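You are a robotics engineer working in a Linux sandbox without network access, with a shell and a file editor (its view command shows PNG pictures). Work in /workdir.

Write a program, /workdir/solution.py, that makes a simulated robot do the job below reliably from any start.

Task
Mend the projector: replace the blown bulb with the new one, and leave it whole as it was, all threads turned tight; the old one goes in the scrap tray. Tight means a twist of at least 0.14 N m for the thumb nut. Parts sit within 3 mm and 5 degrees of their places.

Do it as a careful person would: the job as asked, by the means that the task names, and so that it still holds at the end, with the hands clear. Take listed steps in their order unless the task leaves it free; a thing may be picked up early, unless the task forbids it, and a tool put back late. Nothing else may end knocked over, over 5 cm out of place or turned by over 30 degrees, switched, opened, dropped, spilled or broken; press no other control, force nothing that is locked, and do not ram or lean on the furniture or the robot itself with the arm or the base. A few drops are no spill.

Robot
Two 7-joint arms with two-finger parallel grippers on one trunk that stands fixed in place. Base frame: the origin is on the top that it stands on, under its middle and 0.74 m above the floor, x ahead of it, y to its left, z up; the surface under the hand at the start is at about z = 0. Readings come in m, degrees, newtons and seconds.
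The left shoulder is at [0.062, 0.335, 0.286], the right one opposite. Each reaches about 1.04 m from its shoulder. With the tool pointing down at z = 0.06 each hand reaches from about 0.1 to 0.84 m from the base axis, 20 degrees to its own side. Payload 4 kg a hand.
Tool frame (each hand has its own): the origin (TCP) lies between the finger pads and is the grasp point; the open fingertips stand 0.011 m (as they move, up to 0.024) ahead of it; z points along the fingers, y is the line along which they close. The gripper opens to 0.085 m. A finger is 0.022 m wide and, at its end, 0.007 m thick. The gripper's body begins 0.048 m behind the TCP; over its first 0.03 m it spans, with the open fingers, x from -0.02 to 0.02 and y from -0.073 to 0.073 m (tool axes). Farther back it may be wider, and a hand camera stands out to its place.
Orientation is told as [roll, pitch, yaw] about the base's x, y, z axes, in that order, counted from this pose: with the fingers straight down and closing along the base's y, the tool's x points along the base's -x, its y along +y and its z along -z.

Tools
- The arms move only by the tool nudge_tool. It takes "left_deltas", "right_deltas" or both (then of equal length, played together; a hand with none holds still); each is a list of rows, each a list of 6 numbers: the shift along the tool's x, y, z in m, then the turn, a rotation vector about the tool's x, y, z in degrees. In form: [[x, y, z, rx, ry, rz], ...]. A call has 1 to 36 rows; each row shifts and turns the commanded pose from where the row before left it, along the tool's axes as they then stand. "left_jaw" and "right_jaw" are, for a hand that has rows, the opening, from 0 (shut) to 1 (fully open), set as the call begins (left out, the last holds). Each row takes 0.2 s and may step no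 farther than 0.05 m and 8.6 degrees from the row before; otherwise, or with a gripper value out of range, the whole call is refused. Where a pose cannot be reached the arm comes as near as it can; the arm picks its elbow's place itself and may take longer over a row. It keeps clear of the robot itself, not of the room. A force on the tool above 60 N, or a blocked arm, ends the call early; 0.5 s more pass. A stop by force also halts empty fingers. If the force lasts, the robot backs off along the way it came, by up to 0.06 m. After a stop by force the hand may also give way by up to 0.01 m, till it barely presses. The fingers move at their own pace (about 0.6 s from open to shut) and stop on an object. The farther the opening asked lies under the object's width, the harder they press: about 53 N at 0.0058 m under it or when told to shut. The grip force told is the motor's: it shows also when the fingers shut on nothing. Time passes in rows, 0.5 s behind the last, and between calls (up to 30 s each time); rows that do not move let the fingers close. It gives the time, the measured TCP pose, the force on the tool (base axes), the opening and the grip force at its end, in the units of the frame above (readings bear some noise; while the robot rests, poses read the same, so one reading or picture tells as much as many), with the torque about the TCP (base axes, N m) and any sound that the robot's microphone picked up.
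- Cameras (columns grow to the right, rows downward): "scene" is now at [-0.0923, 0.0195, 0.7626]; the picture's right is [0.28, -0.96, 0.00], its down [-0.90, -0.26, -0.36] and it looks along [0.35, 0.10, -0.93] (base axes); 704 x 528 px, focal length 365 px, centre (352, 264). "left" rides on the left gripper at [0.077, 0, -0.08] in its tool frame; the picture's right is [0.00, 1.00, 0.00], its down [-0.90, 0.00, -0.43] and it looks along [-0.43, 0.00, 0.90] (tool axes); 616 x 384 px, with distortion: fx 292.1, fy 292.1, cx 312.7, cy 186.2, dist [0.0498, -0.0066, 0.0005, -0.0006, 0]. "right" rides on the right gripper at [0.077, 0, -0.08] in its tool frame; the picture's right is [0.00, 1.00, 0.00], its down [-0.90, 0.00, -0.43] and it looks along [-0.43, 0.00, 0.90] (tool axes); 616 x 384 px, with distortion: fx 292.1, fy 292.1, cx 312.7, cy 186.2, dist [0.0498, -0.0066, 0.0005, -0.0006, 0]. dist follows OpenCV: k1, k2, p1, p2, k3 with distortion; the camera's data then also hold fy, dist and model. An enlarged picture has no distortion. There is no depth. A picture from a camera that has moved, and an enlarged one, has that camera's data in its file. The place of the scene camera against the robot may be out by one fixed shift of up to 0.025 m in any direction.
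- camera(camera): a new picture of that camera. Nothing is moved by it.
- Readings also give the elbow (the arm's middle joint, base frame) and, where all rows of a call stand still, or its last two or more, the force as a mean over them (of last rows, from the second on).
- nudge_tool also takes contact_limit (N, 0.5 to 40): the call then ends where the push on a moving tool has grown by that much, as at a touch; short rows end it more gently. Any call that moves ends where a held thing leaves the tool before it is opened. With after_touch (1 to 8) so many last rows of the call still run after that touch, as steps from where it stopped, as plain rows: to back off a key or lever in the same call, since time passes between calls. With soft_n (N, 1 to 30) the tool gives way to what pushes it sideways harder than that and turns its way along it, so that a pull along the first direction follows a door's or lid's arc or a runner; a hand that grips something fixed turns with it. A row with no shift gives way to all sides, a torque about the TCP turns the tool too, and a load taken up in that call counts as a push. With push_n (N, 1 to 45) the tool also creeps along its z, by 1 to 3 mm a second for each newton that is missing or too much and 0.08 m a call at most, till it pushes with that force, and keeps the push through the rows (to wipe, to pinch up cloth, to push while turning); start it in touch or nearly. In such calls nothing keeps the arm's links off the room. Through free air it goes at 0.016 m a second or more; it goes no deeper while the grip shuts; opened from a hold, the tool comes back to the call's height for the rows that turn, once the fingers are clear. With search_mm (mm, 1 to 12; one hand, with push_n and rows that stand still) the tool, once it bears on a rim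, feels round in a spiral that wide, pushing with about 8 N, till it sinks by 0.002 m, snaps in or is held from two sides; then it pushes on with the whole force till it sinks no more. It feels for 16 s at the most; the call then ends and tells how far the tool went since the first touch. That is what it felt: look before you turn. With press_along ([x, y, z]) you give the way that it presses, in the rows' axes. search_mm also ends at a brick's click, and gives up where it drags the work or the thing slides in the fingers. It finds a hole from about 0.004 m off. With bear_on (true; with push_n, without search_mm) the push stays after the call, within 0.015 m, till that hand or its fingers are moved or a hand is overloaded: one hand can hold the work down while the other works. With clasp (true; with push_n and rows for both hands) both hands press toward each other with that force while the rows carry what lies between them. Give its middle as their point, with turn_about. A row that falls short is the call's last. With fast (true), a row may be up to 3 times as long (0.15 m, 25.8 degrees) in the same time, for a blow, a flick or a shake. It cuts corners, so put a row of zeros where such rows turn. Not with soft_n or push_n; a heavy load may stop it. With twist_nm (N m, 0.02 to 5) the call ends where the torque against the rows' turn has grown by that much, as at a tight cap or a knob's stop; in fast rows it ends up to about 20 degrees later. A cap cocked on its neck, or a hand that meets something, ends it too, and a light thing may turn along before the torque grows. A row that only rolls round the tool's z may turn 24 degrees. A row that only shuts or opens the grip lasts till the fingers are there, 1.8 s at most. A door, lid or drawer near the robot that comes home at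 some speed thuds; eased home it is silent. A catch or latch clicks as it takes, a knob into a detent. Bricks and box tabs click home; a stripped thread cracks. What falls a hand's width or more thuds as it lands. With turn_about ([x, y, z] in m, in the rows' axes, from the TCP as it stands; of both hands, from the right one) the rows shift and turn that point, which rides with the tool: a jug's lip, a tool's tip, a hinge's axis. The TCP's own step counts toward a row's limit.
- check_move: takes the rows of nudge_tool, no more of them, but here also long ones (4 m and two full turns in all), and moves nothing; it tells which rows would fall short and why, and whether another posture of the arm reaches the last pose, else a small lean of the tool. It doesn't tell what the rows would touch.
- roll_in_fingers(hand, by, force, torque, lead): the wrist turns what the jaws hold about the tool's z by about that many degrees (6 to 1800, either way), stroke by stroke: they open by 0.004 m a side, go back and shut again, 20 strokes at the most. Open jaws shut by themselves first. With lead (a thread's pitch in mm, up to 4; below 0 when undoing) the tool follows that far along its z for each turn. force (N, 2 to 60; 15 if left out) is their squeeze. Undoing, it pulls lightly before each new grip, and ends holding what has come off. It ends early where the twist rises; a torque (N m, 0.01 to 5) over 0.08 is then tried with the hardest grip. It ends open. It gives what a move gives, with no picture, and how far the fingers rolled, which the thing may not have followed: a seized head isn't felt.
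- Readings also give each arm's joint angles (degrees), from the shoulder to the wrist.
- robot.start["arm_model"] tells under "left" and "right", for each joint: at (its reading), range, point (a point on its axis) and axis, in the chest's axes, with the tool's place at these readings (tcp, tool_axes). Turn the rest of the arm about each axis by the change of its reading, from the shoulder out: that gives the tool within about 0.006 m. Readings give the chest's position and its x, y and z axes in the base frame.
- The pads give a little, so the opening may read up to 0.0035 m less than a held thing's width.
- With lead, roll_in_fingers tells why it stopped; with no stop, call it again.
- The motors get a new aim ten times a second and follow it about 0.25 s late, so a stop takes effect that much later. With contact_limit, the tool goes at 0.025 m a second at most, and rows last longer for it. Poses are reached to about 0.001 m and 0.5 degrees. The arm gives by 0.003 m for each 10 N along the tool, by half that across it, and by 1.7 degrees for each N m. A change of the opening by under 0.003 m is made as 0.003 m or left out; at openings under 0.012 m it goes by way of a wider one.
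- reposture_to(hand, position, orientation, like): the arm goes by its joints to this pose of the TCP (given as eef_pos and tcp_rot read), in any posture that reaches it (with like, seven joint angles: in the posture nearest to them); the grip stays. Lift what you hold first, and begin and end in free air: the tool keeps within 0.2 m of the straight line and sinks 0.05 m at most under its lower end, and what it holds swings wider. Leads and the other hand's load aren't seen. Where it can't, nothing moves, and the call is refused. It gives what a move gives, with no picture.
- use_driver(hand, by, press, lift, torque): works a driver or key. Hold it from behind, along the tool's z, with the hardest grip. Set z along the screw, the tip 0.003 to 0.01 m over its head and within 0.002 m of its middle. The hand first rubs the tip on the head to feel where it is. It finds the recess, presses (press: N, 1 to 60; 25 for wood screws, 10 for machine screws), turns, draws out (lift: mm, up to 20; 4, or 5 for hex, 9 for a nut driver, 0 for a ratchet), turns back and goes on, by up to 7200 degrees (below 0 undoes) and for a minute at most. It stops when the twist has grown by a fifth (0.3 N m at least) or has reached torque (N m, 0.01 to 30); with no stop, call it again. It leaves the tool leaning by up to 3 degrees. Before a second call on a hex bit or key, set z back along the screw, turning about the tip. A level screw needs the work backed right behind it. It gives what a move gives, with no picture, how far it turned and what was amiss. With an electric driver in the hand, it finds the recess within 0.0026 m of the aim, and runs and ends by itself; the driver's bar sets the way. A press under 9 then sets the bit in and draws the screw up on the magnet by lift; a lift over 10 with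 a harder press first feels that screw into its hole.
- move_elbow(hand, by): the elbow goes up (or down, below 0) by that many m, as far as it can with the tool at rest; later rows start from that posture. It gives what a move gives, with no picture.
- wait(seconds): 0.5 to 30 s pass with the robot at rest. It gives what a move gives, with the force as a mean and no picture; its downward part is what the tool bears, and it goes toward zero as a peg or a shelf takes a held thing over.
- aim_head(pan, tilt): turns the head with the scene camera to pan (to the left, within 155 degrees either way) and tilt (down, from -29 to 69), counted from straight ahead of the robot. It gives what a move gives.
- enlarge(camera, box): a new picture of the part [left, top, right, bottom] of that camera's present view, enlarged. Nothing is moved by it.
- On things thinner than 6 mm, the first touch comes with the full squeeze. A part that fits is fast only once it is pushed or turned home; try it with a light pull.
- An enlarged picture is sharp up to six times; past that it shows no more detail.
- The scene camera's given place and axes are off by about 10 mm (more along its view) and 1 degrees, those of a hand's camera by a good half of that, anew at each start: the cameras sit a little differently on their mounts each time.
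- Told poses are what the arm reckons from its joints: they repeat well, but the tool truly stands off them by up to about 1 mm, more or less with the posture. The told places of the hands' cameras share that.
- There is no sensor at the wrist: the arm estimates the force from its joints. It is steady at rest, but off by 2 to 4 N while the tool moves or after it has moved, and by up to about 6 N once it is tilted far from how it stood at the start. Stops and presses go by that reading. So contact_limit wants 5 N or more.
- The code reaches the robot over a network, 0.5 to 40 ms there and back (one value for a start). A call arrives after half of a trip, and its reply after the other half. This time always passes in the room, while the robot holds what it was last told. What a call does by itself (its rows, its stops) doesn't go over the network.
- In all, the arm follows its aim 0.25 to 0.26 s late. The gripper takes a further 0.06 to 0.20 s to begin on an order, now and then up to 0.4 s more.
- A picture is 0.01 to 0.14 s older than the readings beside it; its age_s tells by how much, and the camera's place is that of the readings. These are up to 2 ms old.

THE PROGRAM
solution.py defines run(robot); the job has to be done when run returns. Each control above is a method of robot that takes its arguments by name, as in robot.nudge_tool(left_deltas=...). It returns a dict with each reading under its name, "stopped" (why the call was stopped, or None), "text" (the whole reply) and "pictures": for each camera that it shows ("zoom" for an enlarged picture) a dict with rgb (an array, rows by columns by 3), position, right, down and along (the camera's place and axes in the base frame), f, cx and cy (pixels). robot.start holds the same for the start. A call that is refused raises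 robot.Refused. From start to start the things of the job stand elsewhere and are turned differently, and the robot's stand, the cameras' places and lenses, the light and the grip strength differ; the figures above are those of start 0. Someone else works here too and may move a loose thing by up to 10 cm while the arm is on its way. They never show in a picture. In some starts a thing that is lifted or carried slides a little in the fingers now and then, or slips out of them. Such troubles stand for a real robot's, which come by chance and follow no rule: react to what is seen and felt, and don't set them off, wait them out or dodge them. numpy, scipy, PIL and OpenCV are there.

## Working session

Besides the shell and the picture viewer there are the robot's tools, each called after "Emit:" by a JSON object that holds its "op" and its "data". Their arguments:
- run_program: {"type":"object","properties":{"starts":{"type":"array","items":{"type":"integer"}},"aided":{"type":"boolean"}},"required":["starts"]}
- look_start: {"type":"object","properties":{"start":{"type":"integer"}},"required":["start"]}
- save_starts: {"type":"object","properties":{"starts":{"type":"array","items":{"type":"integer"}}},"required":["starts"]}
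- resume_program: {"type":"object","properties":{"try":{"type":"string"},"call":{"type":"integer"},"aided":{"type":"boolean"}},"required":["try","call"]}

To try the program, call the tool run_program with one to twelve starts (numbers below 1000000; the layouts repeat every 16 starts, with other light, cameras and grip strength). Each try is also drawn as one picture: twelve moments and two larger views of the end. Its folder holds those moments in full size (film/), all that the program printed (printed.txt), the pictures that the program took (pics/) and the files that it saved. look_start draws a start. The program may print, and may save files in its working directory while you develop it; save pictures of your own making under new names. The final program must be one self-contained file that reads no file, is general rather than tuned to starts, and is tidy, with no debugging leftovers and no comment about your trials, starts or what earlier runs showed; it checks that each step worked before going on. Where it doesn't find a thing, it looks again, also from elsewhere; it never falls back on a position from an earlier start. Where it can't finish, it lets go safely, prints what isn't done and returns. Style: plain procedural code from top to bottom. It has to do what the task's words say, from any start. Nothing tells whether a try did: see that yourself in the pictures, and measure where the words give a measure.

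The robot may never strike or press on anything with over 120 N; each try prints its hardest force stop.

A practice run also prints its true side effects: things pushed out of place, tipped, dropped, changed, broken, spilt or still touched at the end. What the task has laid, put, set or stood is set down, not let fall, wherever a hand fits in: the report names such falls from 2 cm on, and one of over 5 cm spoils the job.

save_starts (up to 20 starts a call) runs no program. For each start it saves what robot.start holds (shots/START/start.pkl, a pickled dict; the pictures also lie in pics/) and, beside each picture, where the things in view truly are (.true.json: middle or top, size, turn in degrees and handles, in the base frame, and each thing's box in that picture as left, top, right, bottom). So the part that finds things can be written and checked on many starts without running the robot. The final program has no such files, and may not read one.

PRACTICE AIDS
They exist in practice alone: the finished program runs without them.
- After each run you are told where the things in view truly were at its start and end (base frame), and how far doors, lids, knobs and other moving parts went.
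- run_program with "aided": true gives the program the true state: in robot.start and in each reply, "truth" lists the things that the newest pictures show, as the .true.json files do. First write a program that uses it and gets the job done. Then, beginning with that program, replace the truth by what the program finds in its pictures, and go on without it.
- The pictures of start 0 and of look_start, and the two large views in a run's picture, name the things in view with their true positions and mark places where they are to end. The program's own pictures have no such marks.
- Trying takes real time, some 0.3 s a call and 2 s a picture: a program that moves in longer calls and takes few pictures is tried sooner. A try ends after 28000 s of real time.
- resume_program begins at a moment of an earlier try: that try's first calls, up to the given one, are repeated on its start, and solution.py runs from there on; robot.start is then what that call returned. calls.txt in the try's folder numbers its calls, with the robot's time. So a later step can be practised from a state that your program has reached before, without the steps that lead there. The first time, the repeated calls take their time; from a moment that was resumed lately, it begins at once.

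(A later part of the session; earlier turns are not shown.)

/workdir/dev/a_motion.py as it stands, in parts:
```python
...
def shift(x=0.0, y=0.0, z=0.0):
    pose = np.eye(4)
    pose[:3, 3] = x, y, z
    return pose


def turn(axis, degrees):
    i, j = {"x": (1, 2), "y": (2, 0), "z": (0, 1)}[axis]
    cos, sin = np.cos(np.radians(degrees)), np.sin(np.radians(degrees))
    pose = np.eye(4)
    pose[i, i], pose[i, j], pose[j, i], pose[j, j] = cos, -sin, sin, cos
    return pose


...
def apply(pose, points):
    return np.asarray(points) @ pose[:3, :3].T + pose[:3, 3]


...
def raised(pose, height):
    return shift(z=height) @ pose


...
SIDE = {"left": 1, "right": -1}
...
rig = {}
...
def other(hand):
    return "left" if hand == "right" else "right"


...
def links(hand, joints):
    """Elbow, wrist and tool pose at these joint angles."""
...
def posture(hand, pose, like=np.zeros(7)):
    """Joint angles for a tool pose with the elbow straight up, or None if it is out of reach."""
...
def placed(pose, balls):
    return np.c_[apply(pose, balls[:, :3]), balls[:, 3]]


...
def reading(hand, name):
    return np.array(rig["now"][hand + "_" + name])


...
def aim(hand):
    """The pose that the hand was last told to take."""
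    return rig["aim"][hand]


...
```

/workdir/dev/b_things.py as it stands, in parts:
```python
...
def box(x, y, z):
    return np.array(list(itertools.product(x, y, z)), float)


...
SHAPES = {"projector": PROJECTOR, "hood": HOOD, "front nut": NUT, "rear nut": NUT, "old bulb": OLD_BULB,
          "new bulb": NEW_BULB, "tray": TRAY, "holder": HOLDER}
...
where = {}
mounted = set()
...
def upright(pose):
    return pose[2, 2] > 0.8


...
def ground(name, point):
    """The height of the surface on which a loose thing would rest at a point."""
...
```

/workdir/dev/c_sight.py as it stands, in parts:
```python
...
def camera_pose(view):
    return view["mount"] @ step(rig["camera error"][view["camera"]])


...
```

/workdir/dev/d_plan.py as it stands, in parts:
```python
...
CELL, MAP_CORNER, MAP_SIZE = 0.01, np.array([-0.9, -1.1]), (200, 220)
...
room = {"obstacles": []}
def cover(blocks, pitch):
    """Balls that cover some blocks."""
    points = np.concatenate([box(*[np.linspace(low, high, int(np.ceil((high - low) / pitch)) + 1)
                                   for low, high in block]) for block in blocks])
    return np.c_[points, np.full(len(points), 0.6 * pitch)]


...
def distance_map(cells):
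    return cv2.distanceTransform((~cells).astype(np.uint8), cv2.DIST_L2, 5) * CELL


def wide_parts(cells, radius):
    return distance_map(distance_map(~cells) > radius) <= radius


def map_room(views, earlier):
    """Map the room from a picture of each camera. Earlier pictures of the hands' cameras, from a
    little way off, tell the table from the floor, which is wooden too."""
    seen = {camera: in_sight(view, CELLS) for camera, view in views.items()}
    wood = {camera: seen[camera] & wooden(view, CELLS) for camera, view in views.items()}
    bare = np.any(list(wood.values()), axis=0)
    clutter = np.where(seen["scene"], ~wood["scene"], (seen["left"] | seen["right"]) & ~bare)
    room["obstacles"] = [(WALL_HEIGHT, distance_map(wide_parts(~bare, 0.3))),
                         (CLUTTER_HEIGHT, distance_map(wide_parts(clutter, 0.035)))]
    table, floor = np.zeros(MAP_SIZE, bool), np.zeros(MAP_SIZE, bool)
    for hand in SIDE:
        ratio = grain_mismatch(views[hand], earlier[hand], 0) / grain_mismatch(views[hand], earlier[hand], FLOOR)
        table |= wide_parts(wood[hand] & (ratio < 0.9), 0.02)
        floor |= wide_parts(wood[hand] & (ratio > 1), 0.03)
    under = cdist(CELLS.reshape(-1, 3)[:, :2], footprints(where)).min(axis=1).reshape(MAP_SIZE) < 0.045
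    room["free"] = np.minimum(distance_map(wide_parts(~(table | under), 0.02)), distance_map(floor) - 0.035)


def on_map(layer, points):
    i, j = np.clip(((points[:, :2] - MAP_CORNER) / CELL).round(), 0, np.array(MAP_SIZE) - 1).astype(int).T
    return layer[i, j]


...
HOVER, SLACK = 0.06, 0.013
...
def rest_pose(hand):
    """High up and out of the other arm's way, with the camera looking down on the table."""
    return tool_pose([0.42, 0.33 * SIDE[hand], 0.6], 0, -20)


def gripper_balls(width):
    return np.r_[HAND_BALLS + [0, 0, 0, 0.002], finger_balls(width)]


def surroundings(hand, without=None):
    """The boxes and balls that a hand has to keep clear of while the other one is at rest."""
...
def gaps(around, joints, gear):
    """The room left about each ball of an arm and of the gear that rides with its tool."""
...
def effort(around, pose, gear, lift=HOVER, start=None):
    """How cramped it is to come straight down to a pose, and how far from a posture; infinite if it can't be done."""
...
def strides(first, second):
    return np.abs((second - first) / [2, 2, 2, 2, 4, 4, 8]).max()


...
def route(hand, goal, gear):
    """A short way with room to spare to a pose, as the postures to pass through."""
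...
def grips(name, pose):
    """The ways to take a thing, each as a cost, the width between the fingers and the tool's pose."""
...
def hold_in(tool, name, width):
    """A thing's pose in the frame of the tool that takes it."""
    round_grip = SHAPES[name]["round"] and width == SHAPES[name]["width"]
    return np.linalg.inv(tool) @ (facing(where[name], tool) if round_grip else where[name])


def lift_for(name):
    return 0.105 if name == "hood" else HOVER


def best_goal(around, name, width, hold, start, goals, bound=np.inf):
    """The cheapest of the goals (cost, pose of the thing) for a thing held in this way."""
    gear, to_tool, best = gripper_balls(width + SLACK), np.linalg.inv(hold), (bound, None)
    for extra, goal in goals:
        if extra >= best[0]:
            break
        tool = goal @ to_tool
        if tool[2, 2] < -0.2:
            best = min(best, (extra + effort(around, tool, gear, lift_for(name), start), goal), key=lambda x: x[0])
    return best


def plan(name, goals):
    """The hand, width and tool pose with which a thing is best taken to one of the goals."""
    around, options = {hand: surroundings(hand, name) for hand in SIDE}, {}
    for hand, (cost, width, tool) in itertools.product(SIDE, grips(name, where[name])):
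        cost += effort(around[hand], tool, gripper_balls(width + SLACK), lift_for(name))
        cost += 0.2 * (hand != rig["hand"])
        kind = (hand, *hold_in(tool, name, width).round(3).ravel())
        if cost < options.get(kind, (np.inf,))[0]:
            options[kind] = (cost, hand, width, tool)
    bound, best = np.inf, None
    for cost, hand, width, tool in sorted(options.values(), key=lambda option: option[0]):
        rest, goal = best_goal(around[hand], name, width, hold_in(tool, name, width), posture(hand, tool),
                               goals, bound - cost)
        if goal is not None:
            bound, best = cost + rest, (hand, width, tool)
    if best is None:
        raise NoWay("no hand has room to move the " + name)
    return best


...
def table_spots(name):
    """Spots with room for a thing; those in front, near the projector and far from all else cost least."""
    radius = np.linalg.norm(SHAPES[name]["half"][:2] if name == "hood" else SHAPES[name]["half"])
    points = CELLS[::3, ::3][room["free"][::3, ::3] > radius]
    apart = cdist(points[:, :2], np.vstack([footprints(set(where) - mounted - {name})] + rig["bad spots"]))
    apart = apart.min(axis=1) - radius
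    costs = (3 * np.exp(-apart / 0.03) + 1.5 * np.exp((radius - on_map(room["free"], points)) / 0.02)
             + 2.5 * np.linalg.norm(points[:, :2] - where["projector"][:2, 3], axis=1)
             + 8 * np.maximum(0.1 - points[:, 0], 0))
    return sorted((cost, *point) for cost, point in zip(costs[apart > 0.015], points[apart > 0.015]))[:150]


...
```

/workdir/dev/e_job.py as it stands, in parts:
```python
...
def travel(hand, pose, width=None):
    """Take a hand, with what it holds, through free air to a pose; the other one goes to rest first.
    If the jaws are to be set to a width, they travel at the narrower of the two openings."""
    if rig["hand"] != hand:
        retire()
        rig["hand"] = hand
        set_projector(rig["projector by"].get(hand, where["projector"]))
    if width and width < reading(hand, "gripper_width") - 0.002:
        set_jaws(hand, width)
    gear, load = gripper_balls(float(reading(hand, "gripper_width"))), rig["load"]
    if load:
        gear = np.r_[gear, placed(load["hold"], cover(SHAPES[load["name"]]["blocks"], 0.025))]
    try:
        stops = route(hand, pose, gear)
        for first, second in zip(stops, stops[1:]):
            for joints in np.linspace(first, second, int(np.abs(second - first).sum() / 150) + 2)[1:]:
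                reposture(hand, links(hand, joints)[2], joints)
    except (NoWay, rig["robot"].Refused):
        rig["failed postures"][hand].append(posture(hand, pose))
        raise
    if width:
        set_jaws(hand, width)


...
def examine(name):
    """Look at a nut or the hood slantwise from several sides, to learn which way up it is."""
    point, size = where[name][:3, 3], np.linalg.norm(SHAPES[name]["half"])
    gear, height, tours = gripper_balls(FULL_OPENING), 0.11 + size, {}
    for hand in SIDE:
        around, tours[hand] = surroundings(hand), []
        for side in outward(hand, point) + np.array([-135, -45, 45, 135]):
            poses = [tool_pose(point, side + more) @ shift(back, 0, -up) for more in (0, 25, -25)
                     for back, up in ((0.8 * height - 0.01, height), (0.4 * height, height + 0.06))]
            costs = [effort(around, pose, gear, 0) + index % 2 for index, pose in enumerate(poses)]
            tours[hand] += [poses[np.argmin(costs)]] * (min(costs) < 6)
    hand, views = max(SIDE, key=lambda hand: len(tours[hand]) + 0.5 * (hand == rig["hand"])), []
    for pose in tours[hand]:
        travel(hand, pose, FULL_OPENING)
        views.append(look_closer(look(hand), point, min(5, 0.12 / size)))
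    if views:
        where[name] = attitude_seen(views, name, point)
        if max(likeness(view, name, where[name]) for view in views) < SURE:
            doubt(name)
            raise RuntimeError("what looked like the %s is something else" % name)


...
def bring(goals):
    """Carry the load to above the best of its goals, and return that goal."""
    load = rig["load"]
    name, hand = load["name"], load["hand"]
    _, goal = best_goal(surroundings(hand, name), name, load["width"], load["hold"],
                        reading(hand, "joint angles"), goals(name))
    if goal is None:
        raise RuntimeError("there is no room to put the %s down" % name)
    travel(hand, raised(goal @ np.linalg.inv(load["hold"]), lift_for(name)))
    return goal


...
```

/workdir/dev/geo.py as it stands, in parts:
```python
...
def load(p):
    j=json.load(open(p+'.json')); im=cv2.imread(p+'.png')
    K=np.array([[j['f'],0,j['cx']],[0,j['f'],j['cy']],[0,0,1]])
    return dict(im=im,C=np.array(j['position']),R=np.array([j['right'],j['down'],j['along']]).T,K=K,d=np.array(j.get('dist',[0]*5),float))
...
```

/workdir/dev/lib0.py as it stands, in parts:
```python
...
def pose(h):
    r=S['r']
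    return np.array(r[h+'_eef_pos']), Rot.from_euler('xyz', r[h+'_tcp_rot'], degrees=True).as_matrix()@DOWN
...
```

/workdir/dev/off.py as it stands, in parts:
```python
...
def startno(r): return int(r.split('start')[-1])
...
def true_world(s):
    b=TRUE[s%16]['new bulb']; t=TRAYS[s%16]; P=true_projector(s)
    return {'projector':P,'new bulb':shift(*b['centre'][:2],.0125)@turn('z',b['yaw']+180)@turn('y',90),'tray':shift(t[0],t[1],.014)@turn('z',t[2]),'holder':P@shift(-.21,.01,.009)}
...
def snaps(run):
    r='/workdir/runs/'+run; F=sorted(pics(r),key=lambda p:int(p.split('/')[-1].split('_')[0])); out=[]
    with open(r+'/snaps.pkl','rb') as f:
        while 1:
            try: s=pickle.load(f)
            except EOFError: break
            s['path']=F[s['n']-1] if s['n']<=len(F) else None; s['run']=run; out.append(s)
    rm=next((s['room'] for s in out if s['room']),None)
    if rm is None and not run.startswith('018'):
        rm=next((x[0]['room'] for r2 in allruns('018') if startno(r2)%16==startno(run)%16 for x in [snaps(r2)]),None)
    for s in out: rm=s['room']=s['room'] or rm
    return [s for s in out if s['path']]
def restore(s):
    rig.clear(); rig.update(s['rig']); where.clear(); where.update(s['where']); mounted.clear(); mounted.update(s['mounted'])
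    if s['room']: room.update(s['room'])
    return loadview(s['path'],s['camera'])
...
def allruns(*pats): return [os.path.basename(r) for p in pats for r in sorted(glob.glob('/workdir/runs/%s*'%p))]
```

View /workdir/runs/020_start77/film.png

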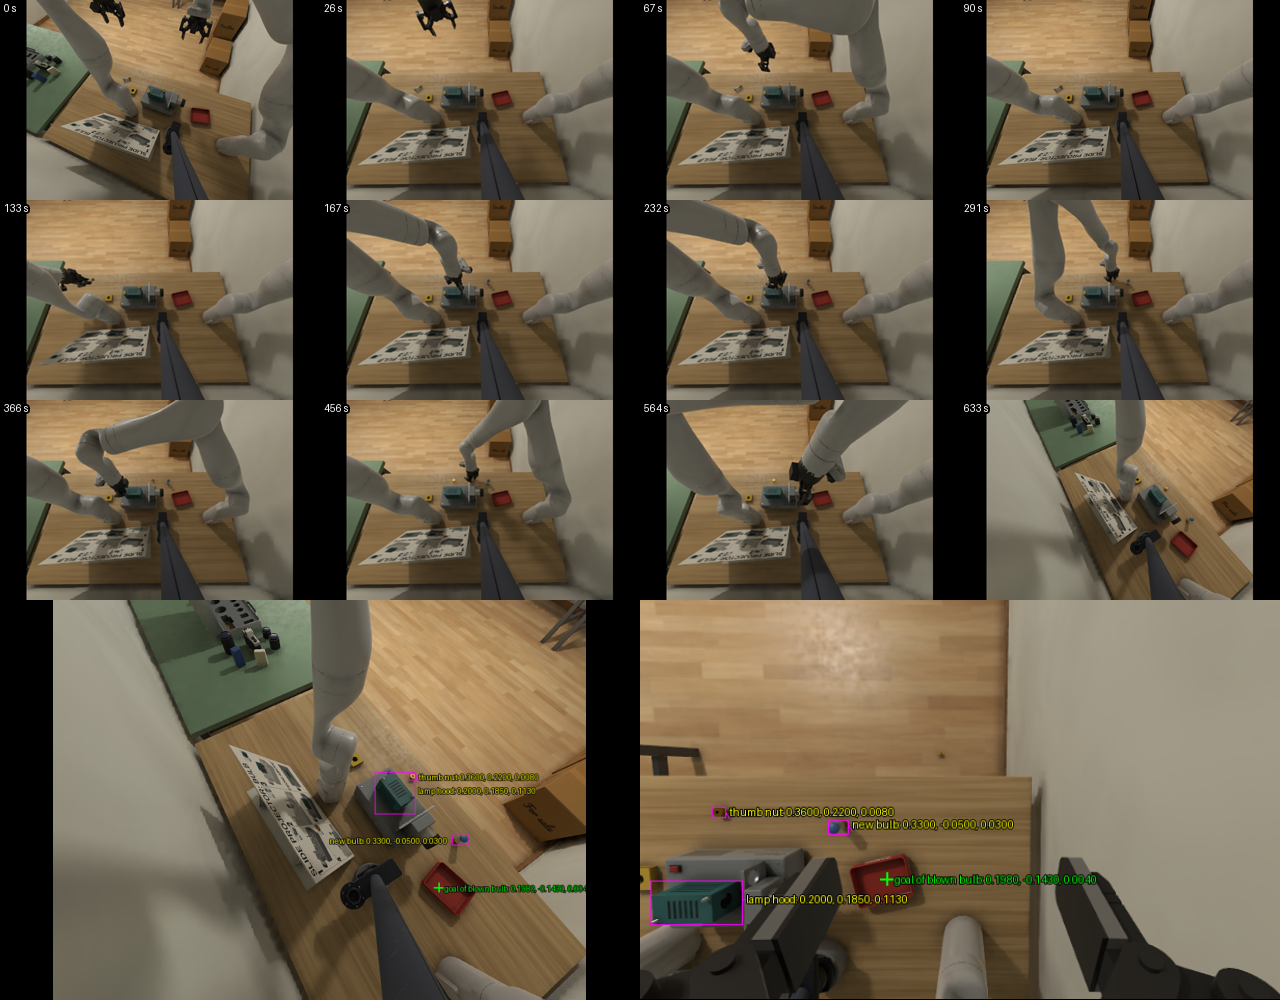

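```bash
cd /workdir && cat dev/t9.py; for n in 75 77 80 81 83 87 88 90; do ls runs/020_start$n/pics | wc -l; done | tr '\n' ' '
```

```text
for f in ('a_motion','b_things','c_sight','d_plan','off'): exec(open(f'/workdir/dev/{f}.py').read())
V=int(os.environ.get('V',0))
R14={startno(r)%16:r for r in glob.glob('/workdir/runs/014_start*')}
SAME={8:9,11:1,14:1,15:3}
def fake_now(poses):
    now={}
    for h,p in poses.items():
        now[h+'_eef_pos']=p[:3,3]; now[h+'_tcp_rot']=Rotation.from_matrix(p[:3,:3]@np.diag([-1.,1,-1])).as_euler('xyz',degrees=True)
        now[h+'_gripper_width']=.085; now[h+'_joint angles']=posture(h,p)
    rig['now']=now; rig['aim']=dict(poses)
def mapimg():
    im=np.zeros(MAP_SIZE+(3,),np.uint8); im[room['free']>0]=(90,140,190); im[room['obstacles'][1][1]==0]=(255,255,255); im[room['obstacles'][0][1]==0]=(128,128,128)
    return im
def desc(t): 
    return '(%.2f,%.2f) h%4.0f l%3.0f r%3.0f'%(t[0,3],t[1,3],bearing(np.cross(t[:3,1],[0,0,-1])),np.degrees(np.arcsin(-t[2,0])),np.degrees(np.arcsin(t[2,1])))
def setup(s):
    reset(); s0=SAME.get(s,s); where.update(true_world(s0)); rig.update({'failed postures':{h:[] for h in SIDE},'bad spots':[],'hand':None,'load':None})
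    for n in mounted: where[n]=home(n)
    fake_now({h:rest_pose(h) for h in SIDE}); W=[loadview(p) for p in pics(R14[s0])[:5]]
    map_room(dict(zip(('scene','left','right'),W[2:])),{'left':W[0],'right':W[1]}); where.update(true_world(s))
def RT(*a):
    if os.environ.get('NR'): return [reading(a[0],'joint angles')]
    try: return route(*a)
    except RuntimeError as e: return None
def sim(name,goalf,verbose=True):
    t=time.time(); goals=goalf(name); t1=time.time()
    try: hand,width,tool=plan(name,goals)
    except RuntimeError as e: print('   ',name,'FAIL',len(goals),where[name][:2,3]); return False
    hold=hold_in(tool,name,width)
    ar=surroundings(hand,name); c,goal=best_goal(ar,name,width,hold,posture(hand,tool),goals); gear=gripper_balls(width+SLACK)
    t2=goal@np.linalg.inv(hold); L=lift_for(name); t3=time.time()
    if hand!=rig['hand']: fake_now({h:rest_pose(h) for h in SIDE})
    r1=RT(hand,raised(tool,HOVER),gear,None)
    fake_now({hand:raised(tool,L),other(hand):rest_pose(other(hand))})
    rig['load']=True; r2=RT(hand,raised(t2,L),np.r_[gripper_balls(width),placed(hold,cover(SHAPES[name]['blocks'],.02))],name)
    rig['load']=None; fake_now({hand:raised(t2,L),other(hand):rest_pose(other(hand))})
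    hz=lambda r:'NOROUTE' if r is None else '%d/%d/%.2f'%(len(r)-1,sum(strides(a,b) for a,b in zip(r,r[1:])),max(links(hand,q)[2][2,3] for q in r))
    if (verbose and V) or V>1 or r1 is None or r2 is None: print('    %-9s %-5s w%2.0f %s e%.2f -> %s e%.2f c%.1f tilt %3.0f n%d %s %s %.1f+%.1f+%.1fs'%(name,hand,width*1e3,desc(tool),effort(ar,tool,gear),desc(t2),effort(ar,t2,gear),c,np.degrees(np.arccos(goal[2,2])),len(goals)//18,hz(r1),hz(r2),t1-t,t3-t1,time.time()-t3))
    where[name]=goal; mounted.discard(name); rig['hand']=hand
    if goalf is to_projector: mounted.add(name)
    return True
if __name__=='__main__':
  ims=[]
  for s in range(16):
    if len(sys.argv)>1 and str(s) not in sys.argv[1:]: continue
    setup(s); print(s); im=cv2.resize(mapimg(),None,fx=3,fy=3,interpolation=0)
    for k in range(3):
        if not upright(where['new bulb']):
            px=(apply(where['new bulb'],box(*SHAPES['new bulb']['blocks'][0]))[:,1::-1]-MAP_CORNER[::-1])/CELL*3+1
            cv2.polylines(im,[cv2.convexHull(px.astype(np.int32))],True,(255,0,0),1)
            sim('new bulb',to_table)
    for n in('front nut','rear nut','hood'): sim(n,to_table,False)
    sim('old bulb',to_tray)
    for n,p in where.items():
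        px=(apply(p,np.concatenate([box(*b) for b in SHAPES[n]['blocks']]))[:,1::-1]-MAP_CORNER[::-1])/CELL*3+1
        cv2.polylines(im,[cv2.convexHull(px.astype(np.int32))],True,(0,255,0) if n=='new bulb' else (0,0,255),1)
    for n in('new bulb','hood','front nut','rear nut'): sim(n,to_projector,False)
    im=np.ascontiguousarray(im[210:480,120:560][::-1,::-1]); cv2.putText(im,str(s),(5,20),0,.7,(0,255,0),2); ims.append(im)
  cv2.imwrite('/workdir/pics/t9.png',tile(ims,4))
100 138 98 100 108 96 98 102 
```

```bash
cd /workdir && python - <<'E'
s=open('dev/d_plan.py').read()
s=s.replace("""    room["free"] = np.minimum(distance_map(wide_parts(~(table | under), 0.02)), distance_map(floor) - 0.035)
""","""    room["brink"] = distance_map(floor) - 0.035
    room["free"] = np.minimum(distance_map(wide_parts(~(table | under), 0.02)), room["brink"])
""")
open('dev/d_plan.py','w').write(s)
E
cat > dev/t32.py <<'E'
for f in ('a_motion','b_things','c_sight','d_plan','e_job','off'): exec(open('/workdir/dev/'+f+'.py').read())
V=int(os.environ.get('V',0))
BY={startno(r)%16:r for r in allruns('017','018','019','020') if os.path.exists('/workdir/runs/'+r+'/snaps.pkl')}
def fake_now(poses):
    now={}
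    for h,p in poses.items():
        now[h+'_eef_pos']=p[:3,3]; now[h+'_tcp_rot']=Rotation.from_matrix(p[:3,:3]@np.diag([-1.,1,-1])).as_euler('xyz',degrees=True)
        now[h+'_gripper_width']=.085; now[h+'_joint angles']=posture(h,p)
    rig['now']=now; rig['aim']=dict(poses)
def setup(L):
    S=snaps(BY[L]); sv=[s for s in S if s['stack'].endswith('survey>look')][-5:]; nxt=next(s for s in S if s['n']>sv[-1]['n'] and 'survey' not in s['stack'])
    W=[restore(s) for s in sv]; where.update(nxt['where']); rig['camera error']=nxt['rig']['camera error']
    map_room(dict(zip(('left','right','scene'),W[2:])),{'left':W[0],'right':W[1]})
    where.setdefault('new bulb',true_world(L)['new bulb'])
    rig.update({'failed postures':{h:[] for h in SIDE},'bad spots':[],'hand':None,'load':None})
def mapimg():
    im=np.zeros(MAP_SIZE+(3,),np.uint8); im[room['free']>0]=(90,140,190); im[room['obstacles'][1][1]==0]=(255,255,255); im[room['obstacles'][0][1]==0]=(128,128,128); im[room['brink']<-0.03]=(0,0,120)
    return im
PATHS=[]; STAT=[]
def sim(name,goalf):
    t=time.time(); goals=goalf(name)
    try: hand,width,tool=plan(name,goals)
    except RuntimeError as e: return name+' FAIL'
    hold=hold_in(tool,name,width); L=lift_for(name)
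    fake_now({hand:raised(tool,L),other(hand):rest_pose(other(hand))})
    old=where.pop(name); mounted.discard(name); rig['load']={'name':name,'hand':hand,'width':width,'hold':hold}
    c,goal=best_goal(surroundings(hand,name),name,width,hold,reading(hand,'joint angles'),goals)
    t2=goal@np.linalg.inv(hold)
    try: r=route(hand,raised(t2,L),np.r_[gripper_balls(width),placed(hold,cover(SHAPES[name]['blocks'],.025))])
    except RuntimeError: r=None
    rig['load']=None; where[name]=goal; rig['hand']=hand
    if goalf is to_projector: mounted.add(name)
    if r is None: return name+' NOROUTE'
    P=np.array([links(hand,q)[2][:3,3] for a,b in zip(r,r[1:]) for q in np.linspace(a,b,12)]); PATHS.append(P)
    z,l,b=P[:,2].max(),np.linalg.norm(np.diff(P,axis=0),axis=1).sum(),on_map(room['brink'],P).min(); STAT.append((name[-3:],z,l,b,time.time()-t))
    return '%s%s z%.0f L%.0f b%.0f'%(''.join(w[0] for w in name.split()),'.'+hand[0],z*100,l*100,min(b*100,99))
if __name__=='__main__':
  ims=[]
  for s in map(int,sys.argv[1:]):
    setup(s); im=cv2.resize(mapimg(),None,fx=3,fy=3,interpolation=0); out=[]; PATHS.clear()
    for k in range(3):
        if not upright(where['new bulb']): out.append(sim('new bulb',to_table))
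    for n in('front nut','rear nut','hood'): out.append(sim(n,to_table))
    out.append(sim('old bulb',to_tray))
    for n,p in where.items():
        px=(apply(p,np.concatenate([box(*b) for b in SHAPES[n]['blocks']]))[:,1::-1]-MAP_CORNER[::-1])/CELL*3+1
        cv2.polylines(im,[cv2.convexHull(px.astype(np.int32))],True,(0,255,0) if n=='new bulb' else (255,0,0) if 'nut' in n else (0,0,255),2)
    for n in('new bulb','hood','front nut','rear nut'): out.append(sim(n,to_projector))
    print(s,' | '.join(out),flush=True)
    im=np.ascontiguousarray(im[150:480,120:560][::-1,::-1]); cv2.putText(im,str(s),(5,20),0,.7,(0,255,0),2); cv2.imwrite('/workdir/pics/L%d.png'%s,im)
  for k in ('nut','ulb','ood'):
    A=np.array([x[1:] for x in STAT if x[0]==k]); print(k,'z mean %.2f max %.2f L mean %.2f brink mean %.2f min %.2f time %.1f'%(A[:,0].mean(),A[:,0].max(),A[:,1].mean(),np.minimum(A[:,2],.4).mean(),A[:,2].min(),A[:,3].max()))
E
cat > pl.sh <<'E'
export OMP_NUM_THREADS=1 OPENBLAS_NUM_THREADS=1
python dev/t32.py 0 1 2 3 4 5 6 7 > /tmp/a.txt 2>&1 &
python dev/t32.py 8 9 10 11 12 13 14 15 > /tmp/b.txt 2>&1; wait; cat /tmp/a.txt /tmp/b.txt
python -c "
import cv2,numpy as np
I=[cv2.resize(cv2.imread('pics/L%d.png'%i),None,fx=.8,fy=.8) for i in range(16)]; cv2.imwrite('pics/a.png',np.vstack([np.hstack(I[i:i+4]) for i in range(0,16,4)]))"
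E
time bash pl.sh
```

```text
Still running in the background as job /tmp/bash_jobs.1000/e63b0d94d7b7 (pid 7945).
```

```bash
cd /workdir && cat /tmp/bash_jobs.1000/e63b0d94d7b7/stdout | cut -c1-260; tail -5 /tmp/bash_jobs.1000/e63b0d94d7b7/stderr
```

```text
0 nb.l z25 L48 b29 | nb.r z13 L28 b18 | fn.l z26 L41 b36 | rn.l z26 L32 b33 | h.l z39 L78 b60 | ob.l z35 L68 b60 | nb.r z47 L120 b19 | h.l z56 L98 b57 | fn.l z30 L36 b43 | rn.l z24 L29 b33
1 nb.r z11 L26 b2 | nb.l z13 L40 b-1 | fn.r z23 L25 b7 | rn.r z23 L36 b4 | h.r z30 L29 b11 | ob.r z25 L77 b7 | nb.r z25 L32 b6 | h.r z27 L38 b5 | fn.r z23 L25 b7 | rn.r z23 L37 b7
2 nb.l z14 L42 b1 | fn.r z28 L29 b6 | rn.r z23 L36 b6 | h.r z30 L31 b8 | ob.l z29 L53 b22 | nb.r z24 L45 b4 | h.r z29 L28 b8 | fn.r z26 L27 b6 | rn.r z23 L36 b7
3 nb.l z39 L108 b42 | nb.r z17 L40 b85 | fn.r z23 L50 b66 | rn.l z26 L27 b44 | h.l z38 L92 b62 | ob.r z26 L45 b61 | nb.l z29 L96 b60 | h.l z34 L101 b62 | fn.r z23 L49 b66 | rn.l z26 L25 b44
4 nb.l z29 L65 b47 | nb.r z20 L46 b69 | fn.r z31 L44 b65 | rn.l z28 L30 b51 | h.l z34 L52 b53 | ob.r z33 L53 b61 | nb.l z22 L61 b61 | h.l z32 L42 b56 | fn.l z26 L32 b61 | rn.l z26 L27 b51
Traceback (most recent call last):
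  File "/workdir/dev/t32.py", line 40, in <module>
    setup(s); im=cv2.resize(mapimg(),None,fx=3,fy=3,interpolation=0); out=[]; PATHS.clear()
    ~~~~~^^^
  File "/workdir/dev/t32.py", line 11, in setup
    S=snaps(BY[L]); sv=[s for s in S if s['stack'].endswith('survey>look')][-5:]; nxt=next(s for s in S if s['n']>sv[-1]['n'] and 'survey' not in s['stack'])
            ~~^^^
KeyError: 5
8 nb.l z16 L29 b2 | fn.r z28 L34 b4 | rn.r z25 L31 b6 | h.r z28 L70 b2 | ob.r z30 L73 b1 | nb.r z29 L48 b5 | h.r z29 L73 b3 | fn.r z26 L31 b4 | rn.r z23 L44 b2
9 nb.l z9 L13 b8 | nb.l z13 L49 b-1 | fn.r z26 L29 b7 | rn.r z25 L34 b4 | h.r z29 L39 b16 | ob.r z30 L78 b1 | nb.r z29 L45 b5 | h.r z29 L30 b18 | fn.r z26 L27 b7 | rn.r z29 L35 b4
10 nb.r z26 L67 b2 | nb.l z14 L54 b-1 | fn.l z23 L25 b5 | rn.r z30 L42 b6 | h.r z28 L30 b22 | ob.r z31 L82 b6 | nb.r z28 L51 b6 | h.r z28 L33 b20 | fn.r z26 L27 b6 | rn.r z26 L38 b6
11 nb.r z27 L62 b3 | nb.r z23 L65 b-4 | fn.r z28 L29 b6 | rn.r z23 L28 b6 | h.r z29 L47 b8 | ob.l z29 L55 b21 | nb.r z25 L31 b8 | h.r z29 L42 b3 | fn.r z26 L27 b6 | rn.r z23 L36 b6
12 nb.l z13 L24 b37 | nb.r z14 L35 b33 | fn.l z27 L36 b41 | rn.l z26 L30 b47 | h.l z30 L39 b29 | ob.r z35 L60 b58 | nb.r z26 L62 b30 | h.r z28 L47 b28 | fn.l z26 L34 b41 | rn.l z26 L26 b49
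13 nb.l z13 L63 b-2 | fn.r z28 L32 b5 | rn.r z25 L31 b5 | h.r z29 L77 b6 | ob.r z30 L79 b3 | nb.r z29 L48 b5 | h.r z29 L74 b2 | fn.r z26 L29 b5 | rn.r z25 L26 b5
14 nb.l z14 L15 b4 | fn.r z28 L29 b6 | rn.r z27 L40 b2 | h.l z29 L54 b14 | ob.r z25 L76 b7 | nb.r z25 L30 b5 | h.l z30 L53 b18 | fn.r z26 L27 b6 | rn.r z25 L47 b3
15 nb.l z9 L17 b30 | nb.l z13 L21 b17 | fn.r z31 L42 b65 | rn.r z23 L56 b55 | h.l z28 L74 b60 | ob.l z27 L51 b58 | nb.r z44 L134 b14 | h.l z37 L67 b60 | fn.l z26 L35 b60 | rn.l z27 L28 b54
nut z mean 0.26 max 0.31 L mean 0.33 brink mean 0.14 min 0.02 time 12.1
ulb z mean 0.23 max 0.44 L mean 0.52 brink mean 0.11 min -0.04 time 23.1
ood z mean 0.29 max 0.37 L mean 0.53 brink mean 0.17 min 0.02 time 27.3


real	10m26.085s
user	17m27.426s
sys	0m5.431s
```

```bash
cd /workdir && python -c "
import cv2,numpy as np
I=[cv2.imread('pics/L%d.png'%i) for i in (0,1,3,8,9,10,11,13,15)]; cv2.imwrite('pics/a.png',np.vstack([np.hstack(I[i:i+3]) for i in range(0,9,3)]))"; ls runs | grep -E "start(5|21|37|53|69)$"
```

```text
013_start21
014_start37
015_start5
016_start5
017_start5
```

View /workdir/pics/a.png

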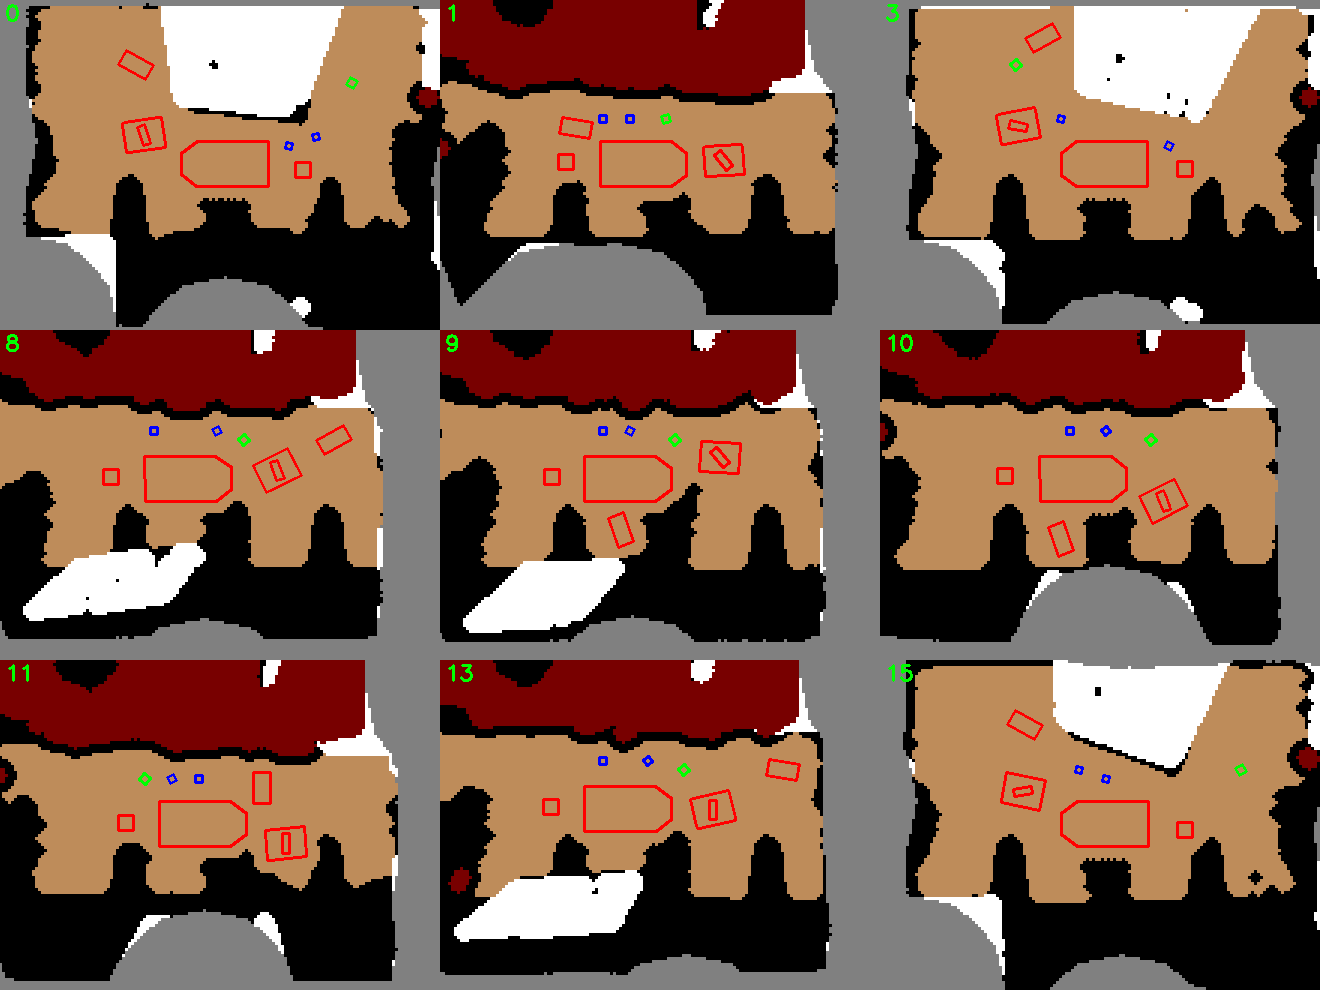

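```bash
cd /workdir && python - <<'E'
s=open('dev/d_plan.py').read()
old=s[s.index("def best_goal("):s.index("def plan(")]
new='''def load_balls(name, hold):
    return placed(hold, cover(SHAPES[name]["blocks"], 0.025))


def detour(around, ends, gear):
    """A cost for how high a load has to go to pass straight from one tool pose to another."""
    for level in (0.1, 0.2, 0.28):
        if level > max(end[2, 3] for end in ends):
            first, second = (posture(around["hand"], raised(end, level - end[2, 3])) for end in ends)
            if first is not None and second is not None and all(
                    gaps(around, joints, gear).min() > 0
                    for joints in np.linspace(first, second, int(strides(first, second) / 2) + 2)):
                return 4 * (level - 0.1)
    return 3.5


def best_goal(around, name, width, hold, start, goals, bound=np.inf):
    """The cheapest of the goals (cost, pose of the thing) for a thing held in this way, from a tool pose."""
    gear, to_tool, best = gripper_balls(width + SLACK), np.linalg.inv(hold), (bound, None)
    loaded, joints = np.r_[gear, load_balls(name, hold)], posture(around["hand"], start)
    for cost, goal in goals:
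        if cost >= best[0]:
            break
        tool = goal @ to_tool
        cost += effort(around, tool, gear, lift_for(name), joints) if tool[2, 2] < -0.2 else np.inf
        if cost < best[0]:
            best = min(best, (cost + detour(around, (start, tool), loaded), goal), key=lambda option: option[0])
    return best


'''
s=s.replace(old,new)
s=s.replace("""hold_in(tool, name, width), posture(hand, tool),
                               goals, bound - cost)""","""hold_in(tool, name, width), tool, goals, bound - cost)""")
s=s.replace("""             + 8 * np.maximum(0.1 - points[:, 0], 0))""","""             + 8 * np.maximum(0.1 - points[:, 0], 0)
             + 4 * SHAPES[name]["round"] * np.exp(-on_map(room["brink"], points) / 0.1))""")
s=s.replace('''those in front, near the projector and far from all else cost least."""''','''those in front, near the projector and far from all else cost least,
    and for what can roll, those far from the table's edge."""''')
open('dev/d_plan.py','w').write(s)
s=open('dev/e_job.py').read()
s=s.replace("""placed(load["hold"], cover(SHAPES[load["name"]]["blocks"], 0.025))]""","""load_balls(load["name"], load["hold"])]""")
s=s.replace("""    _, goal = best_goal(surroundings(hand, name), name, load["width"], load["hold"],
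                        reading(hand, "joint angles"), goals(name))""","""    start = raised(aim(hand), -lift_for(name))
    _, goal = best_goal(surroundings(hand, name), name, load["width"], load["hold"], start, goals(name))""")
s=s.replace("""            tours[hand] += [poses[np.argmin(costs)]] * (min(costs) < 6)
""","""            if min(costs) < 6:
                tours[hand].append(poses[np.argmin(costs)])
""")
open('dev/e_job.py','w').write(s)
s=open('dev/t32.py').read()
s=s.replace("reading(hand,'joint angles'),goals)","tool,goals)").replace("    setup(s); im","    if s not in BY: continue\n    setup(s); im")
open('dev/t32.py','w').write(s)
E
cat > pl.sh <<'E'
export OMP_NUM_THREADS=1 OPENBLAS_NUM_THREADS=1
python dev/t32.py $1 > /tmp/a.txt 2>&1 &
python dev/t32.py $2 > /tmp/b.txt 2>&1; wait; cat /tmp/a.txt /tmp/b.txt
python -c "
import cv2,numpy as np
I=[cv2.imread('pics/L%s.png'%i) for i in '$1 $2'.split()]
while len(I)%3: I.append(I[0]*0)
cv2.imwrite('pics/a.png',np.vstack([np.hstack(I[i:i+3]) for i in range(0,len(I),3)]))"
E
time bash pl.sh "0 1 3" "8 10 13"
```

```text
0 nb.l z15 L46 b23 | nb.r z13 L17 b21 | fn.l z26 L41 b36 | rn.l z26 L32 b33 | h.r z34 L69 b63 | ob.r z29 L49 b60 | nb.r z50 L120 b15 | h.r z35 L70 b63 | fn.l z30 L36 b43 | rn.l z24 L29 b33
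1 nb.r z13 L32 b4 | nb.l z12 L47 b2 | fn.l z23 L40 b20 | rn.r z23 L25 b24 | h.r z30 L31 b8 | ob.r z25 L73 b6 | nb.r z24 L42 b4 | h.r z29 L28 b8 | fn.l z26 L53 b6 | rn.r z26 L28 b22
3 nb.l z13 L23 b29 | nb.l z60 L167 b25 | fn.r z23 L50 b66 | rn.l z26 L27 b44 | h.r z29 L56 b62 | ob.r z26 L45 b61 | nb.l z39 L100 b57 | h.r z27 L56 b62 | fn.r z23 L49 b66 | rn.l z26 L25 b44
nut z mean 0.25 max 0.30 L mean 0.36 brink mean 0.31 min 0.06 time 15.9
ulb z mean 0.26 max 0.60 L mean 0.63 brink mean 0.21 min 0.02 time 19.5
ood z mean 0.31 max 0.35 L mean 0.52 brink mean 0.29 min 0.08 time 38.8
8 nb.l z18 L82 b2 | fn.l z23 L51 b14 | rn.r z25 L31 b22 | h.r z31 L46 b8 | ob.r z30 L79 b2 | nb.r z29 L81 b2 | h.r z29 L42 b2 | fn.l z25 L62 b14 | rn.r z30 L44 b22
10 nb.r z26 L82 b3 | nb.l z16 L39 b6 | fn.r z23 L32 b20 | rn.r z23 L39 b3 | h.r z32 L42 b10 | ob.r z29 L88 b4 | nb.l z26 L59 b10 | h.l z27 L46 b8 | fn.r z30 L35 b20 | rn.r z23 L36 b9
13 nb.l z13 L63 b-2 | fn.l z29 L48 b14 | rn.r z29 L34 b22 | h.r z31 L39 b4 | ob.r z30 L79 b3 | nb.r z29 L63 b4 | h.r z30 L35 b4 | fn.l z25 L62 b14 | rn.r z27 L37 b16
nut z mean 0.26 max 0.30 L mean 0.42 brink mean 0.16 min 0.03 time 8.8
ulb z mean 0.25 max 0.30 L mean 0.72 brink mean 0.04 min -0.03 time 24.4
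ood z mean 0.30 max 0.32 L mean 0.41 brink mean 0.06 min 0.02 time 22.0
real	5m34.899s
user	9m54.995s
sys	0m2.557s
```

View /workdir/pics/a.png

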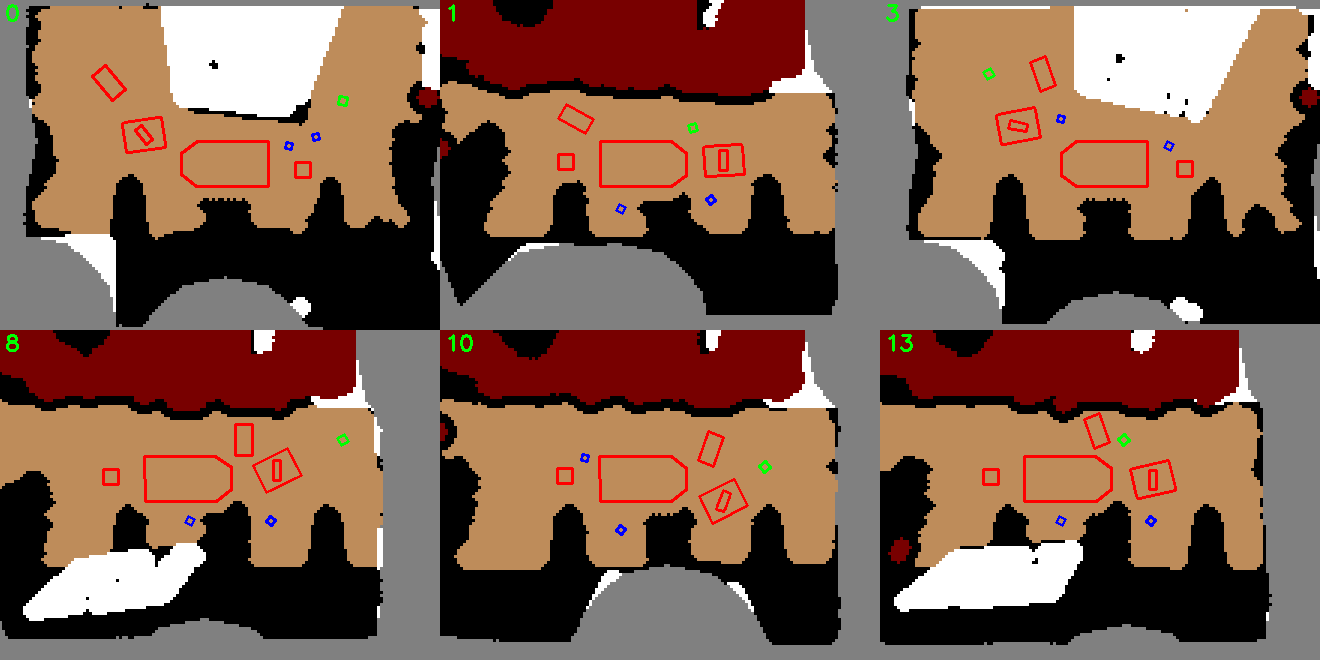

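```bash
cd /workdir && cat > dev/t33.py <<'E'
exec(open('/workdir/dev/t32.py').read().split("if __name__")[0])
L=int(sys.argv[1]); setup(L); name='front nut'; mounted.discard(name); where.pop(name); where.pop('new bulb'); dice=np.random.default_rng(0)
im=cv2.resize(mapimg(),None,fx=3,fy=3,interpolation=0); ar={h:surroundings(h,name) for h in SIDE}
for x in np.arange(-0.3,0.5,0.04):
    for y in np.arange(-0.5,0.62,0.04):
        if on_map(room['brink'],np.array([[x,y]]))[0]<0: continue
        lev=ground(name,(x,y,0)); ok=0
        for yaw in (0,60,120):
            pose=shift(x,y,lev+.011)@turn('z',yaw+dice.uniform(0,60))@turn('y',90)
            G=sorted(grips(name,pose),key=lambda g:g[0])
            ok+=any(effort(ar[h],t,gripper_balls(w+SLACK))<np.inf for c,w,t in G for h in SIDE)
        cv2.circle(im,tuple(((np.array([y,x])-MAP_CORNER[::-1])/CELL*3+1).astype(int).tolist()),4,[(0,0,255),(0,128,255),(0,255,255),(0,200,0)][ok],-1)
im=np.ascontiguousarray(im[150:480,120:560][::-1,::-1]); cv2.imwrite('/workdir/pics/L%d.png'%L,im)
E
export OMP_NUM_THREADS=1; (python dev/t33.py 1; python dev/t33.py 3) & (python dev/t33.py 8; python dev/t33.py 10); wait; python -c "
import cv2,numpy as np
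I=[cv2.imread('pics/L%s.png'%i) for i in (1,3,8,10)]
cv2.imwrite('pics/a.png',np.vstack([np.hstack(I[i:i+2]) for i in range(0,len(I),2)]))"
```

```text
(no output)
```

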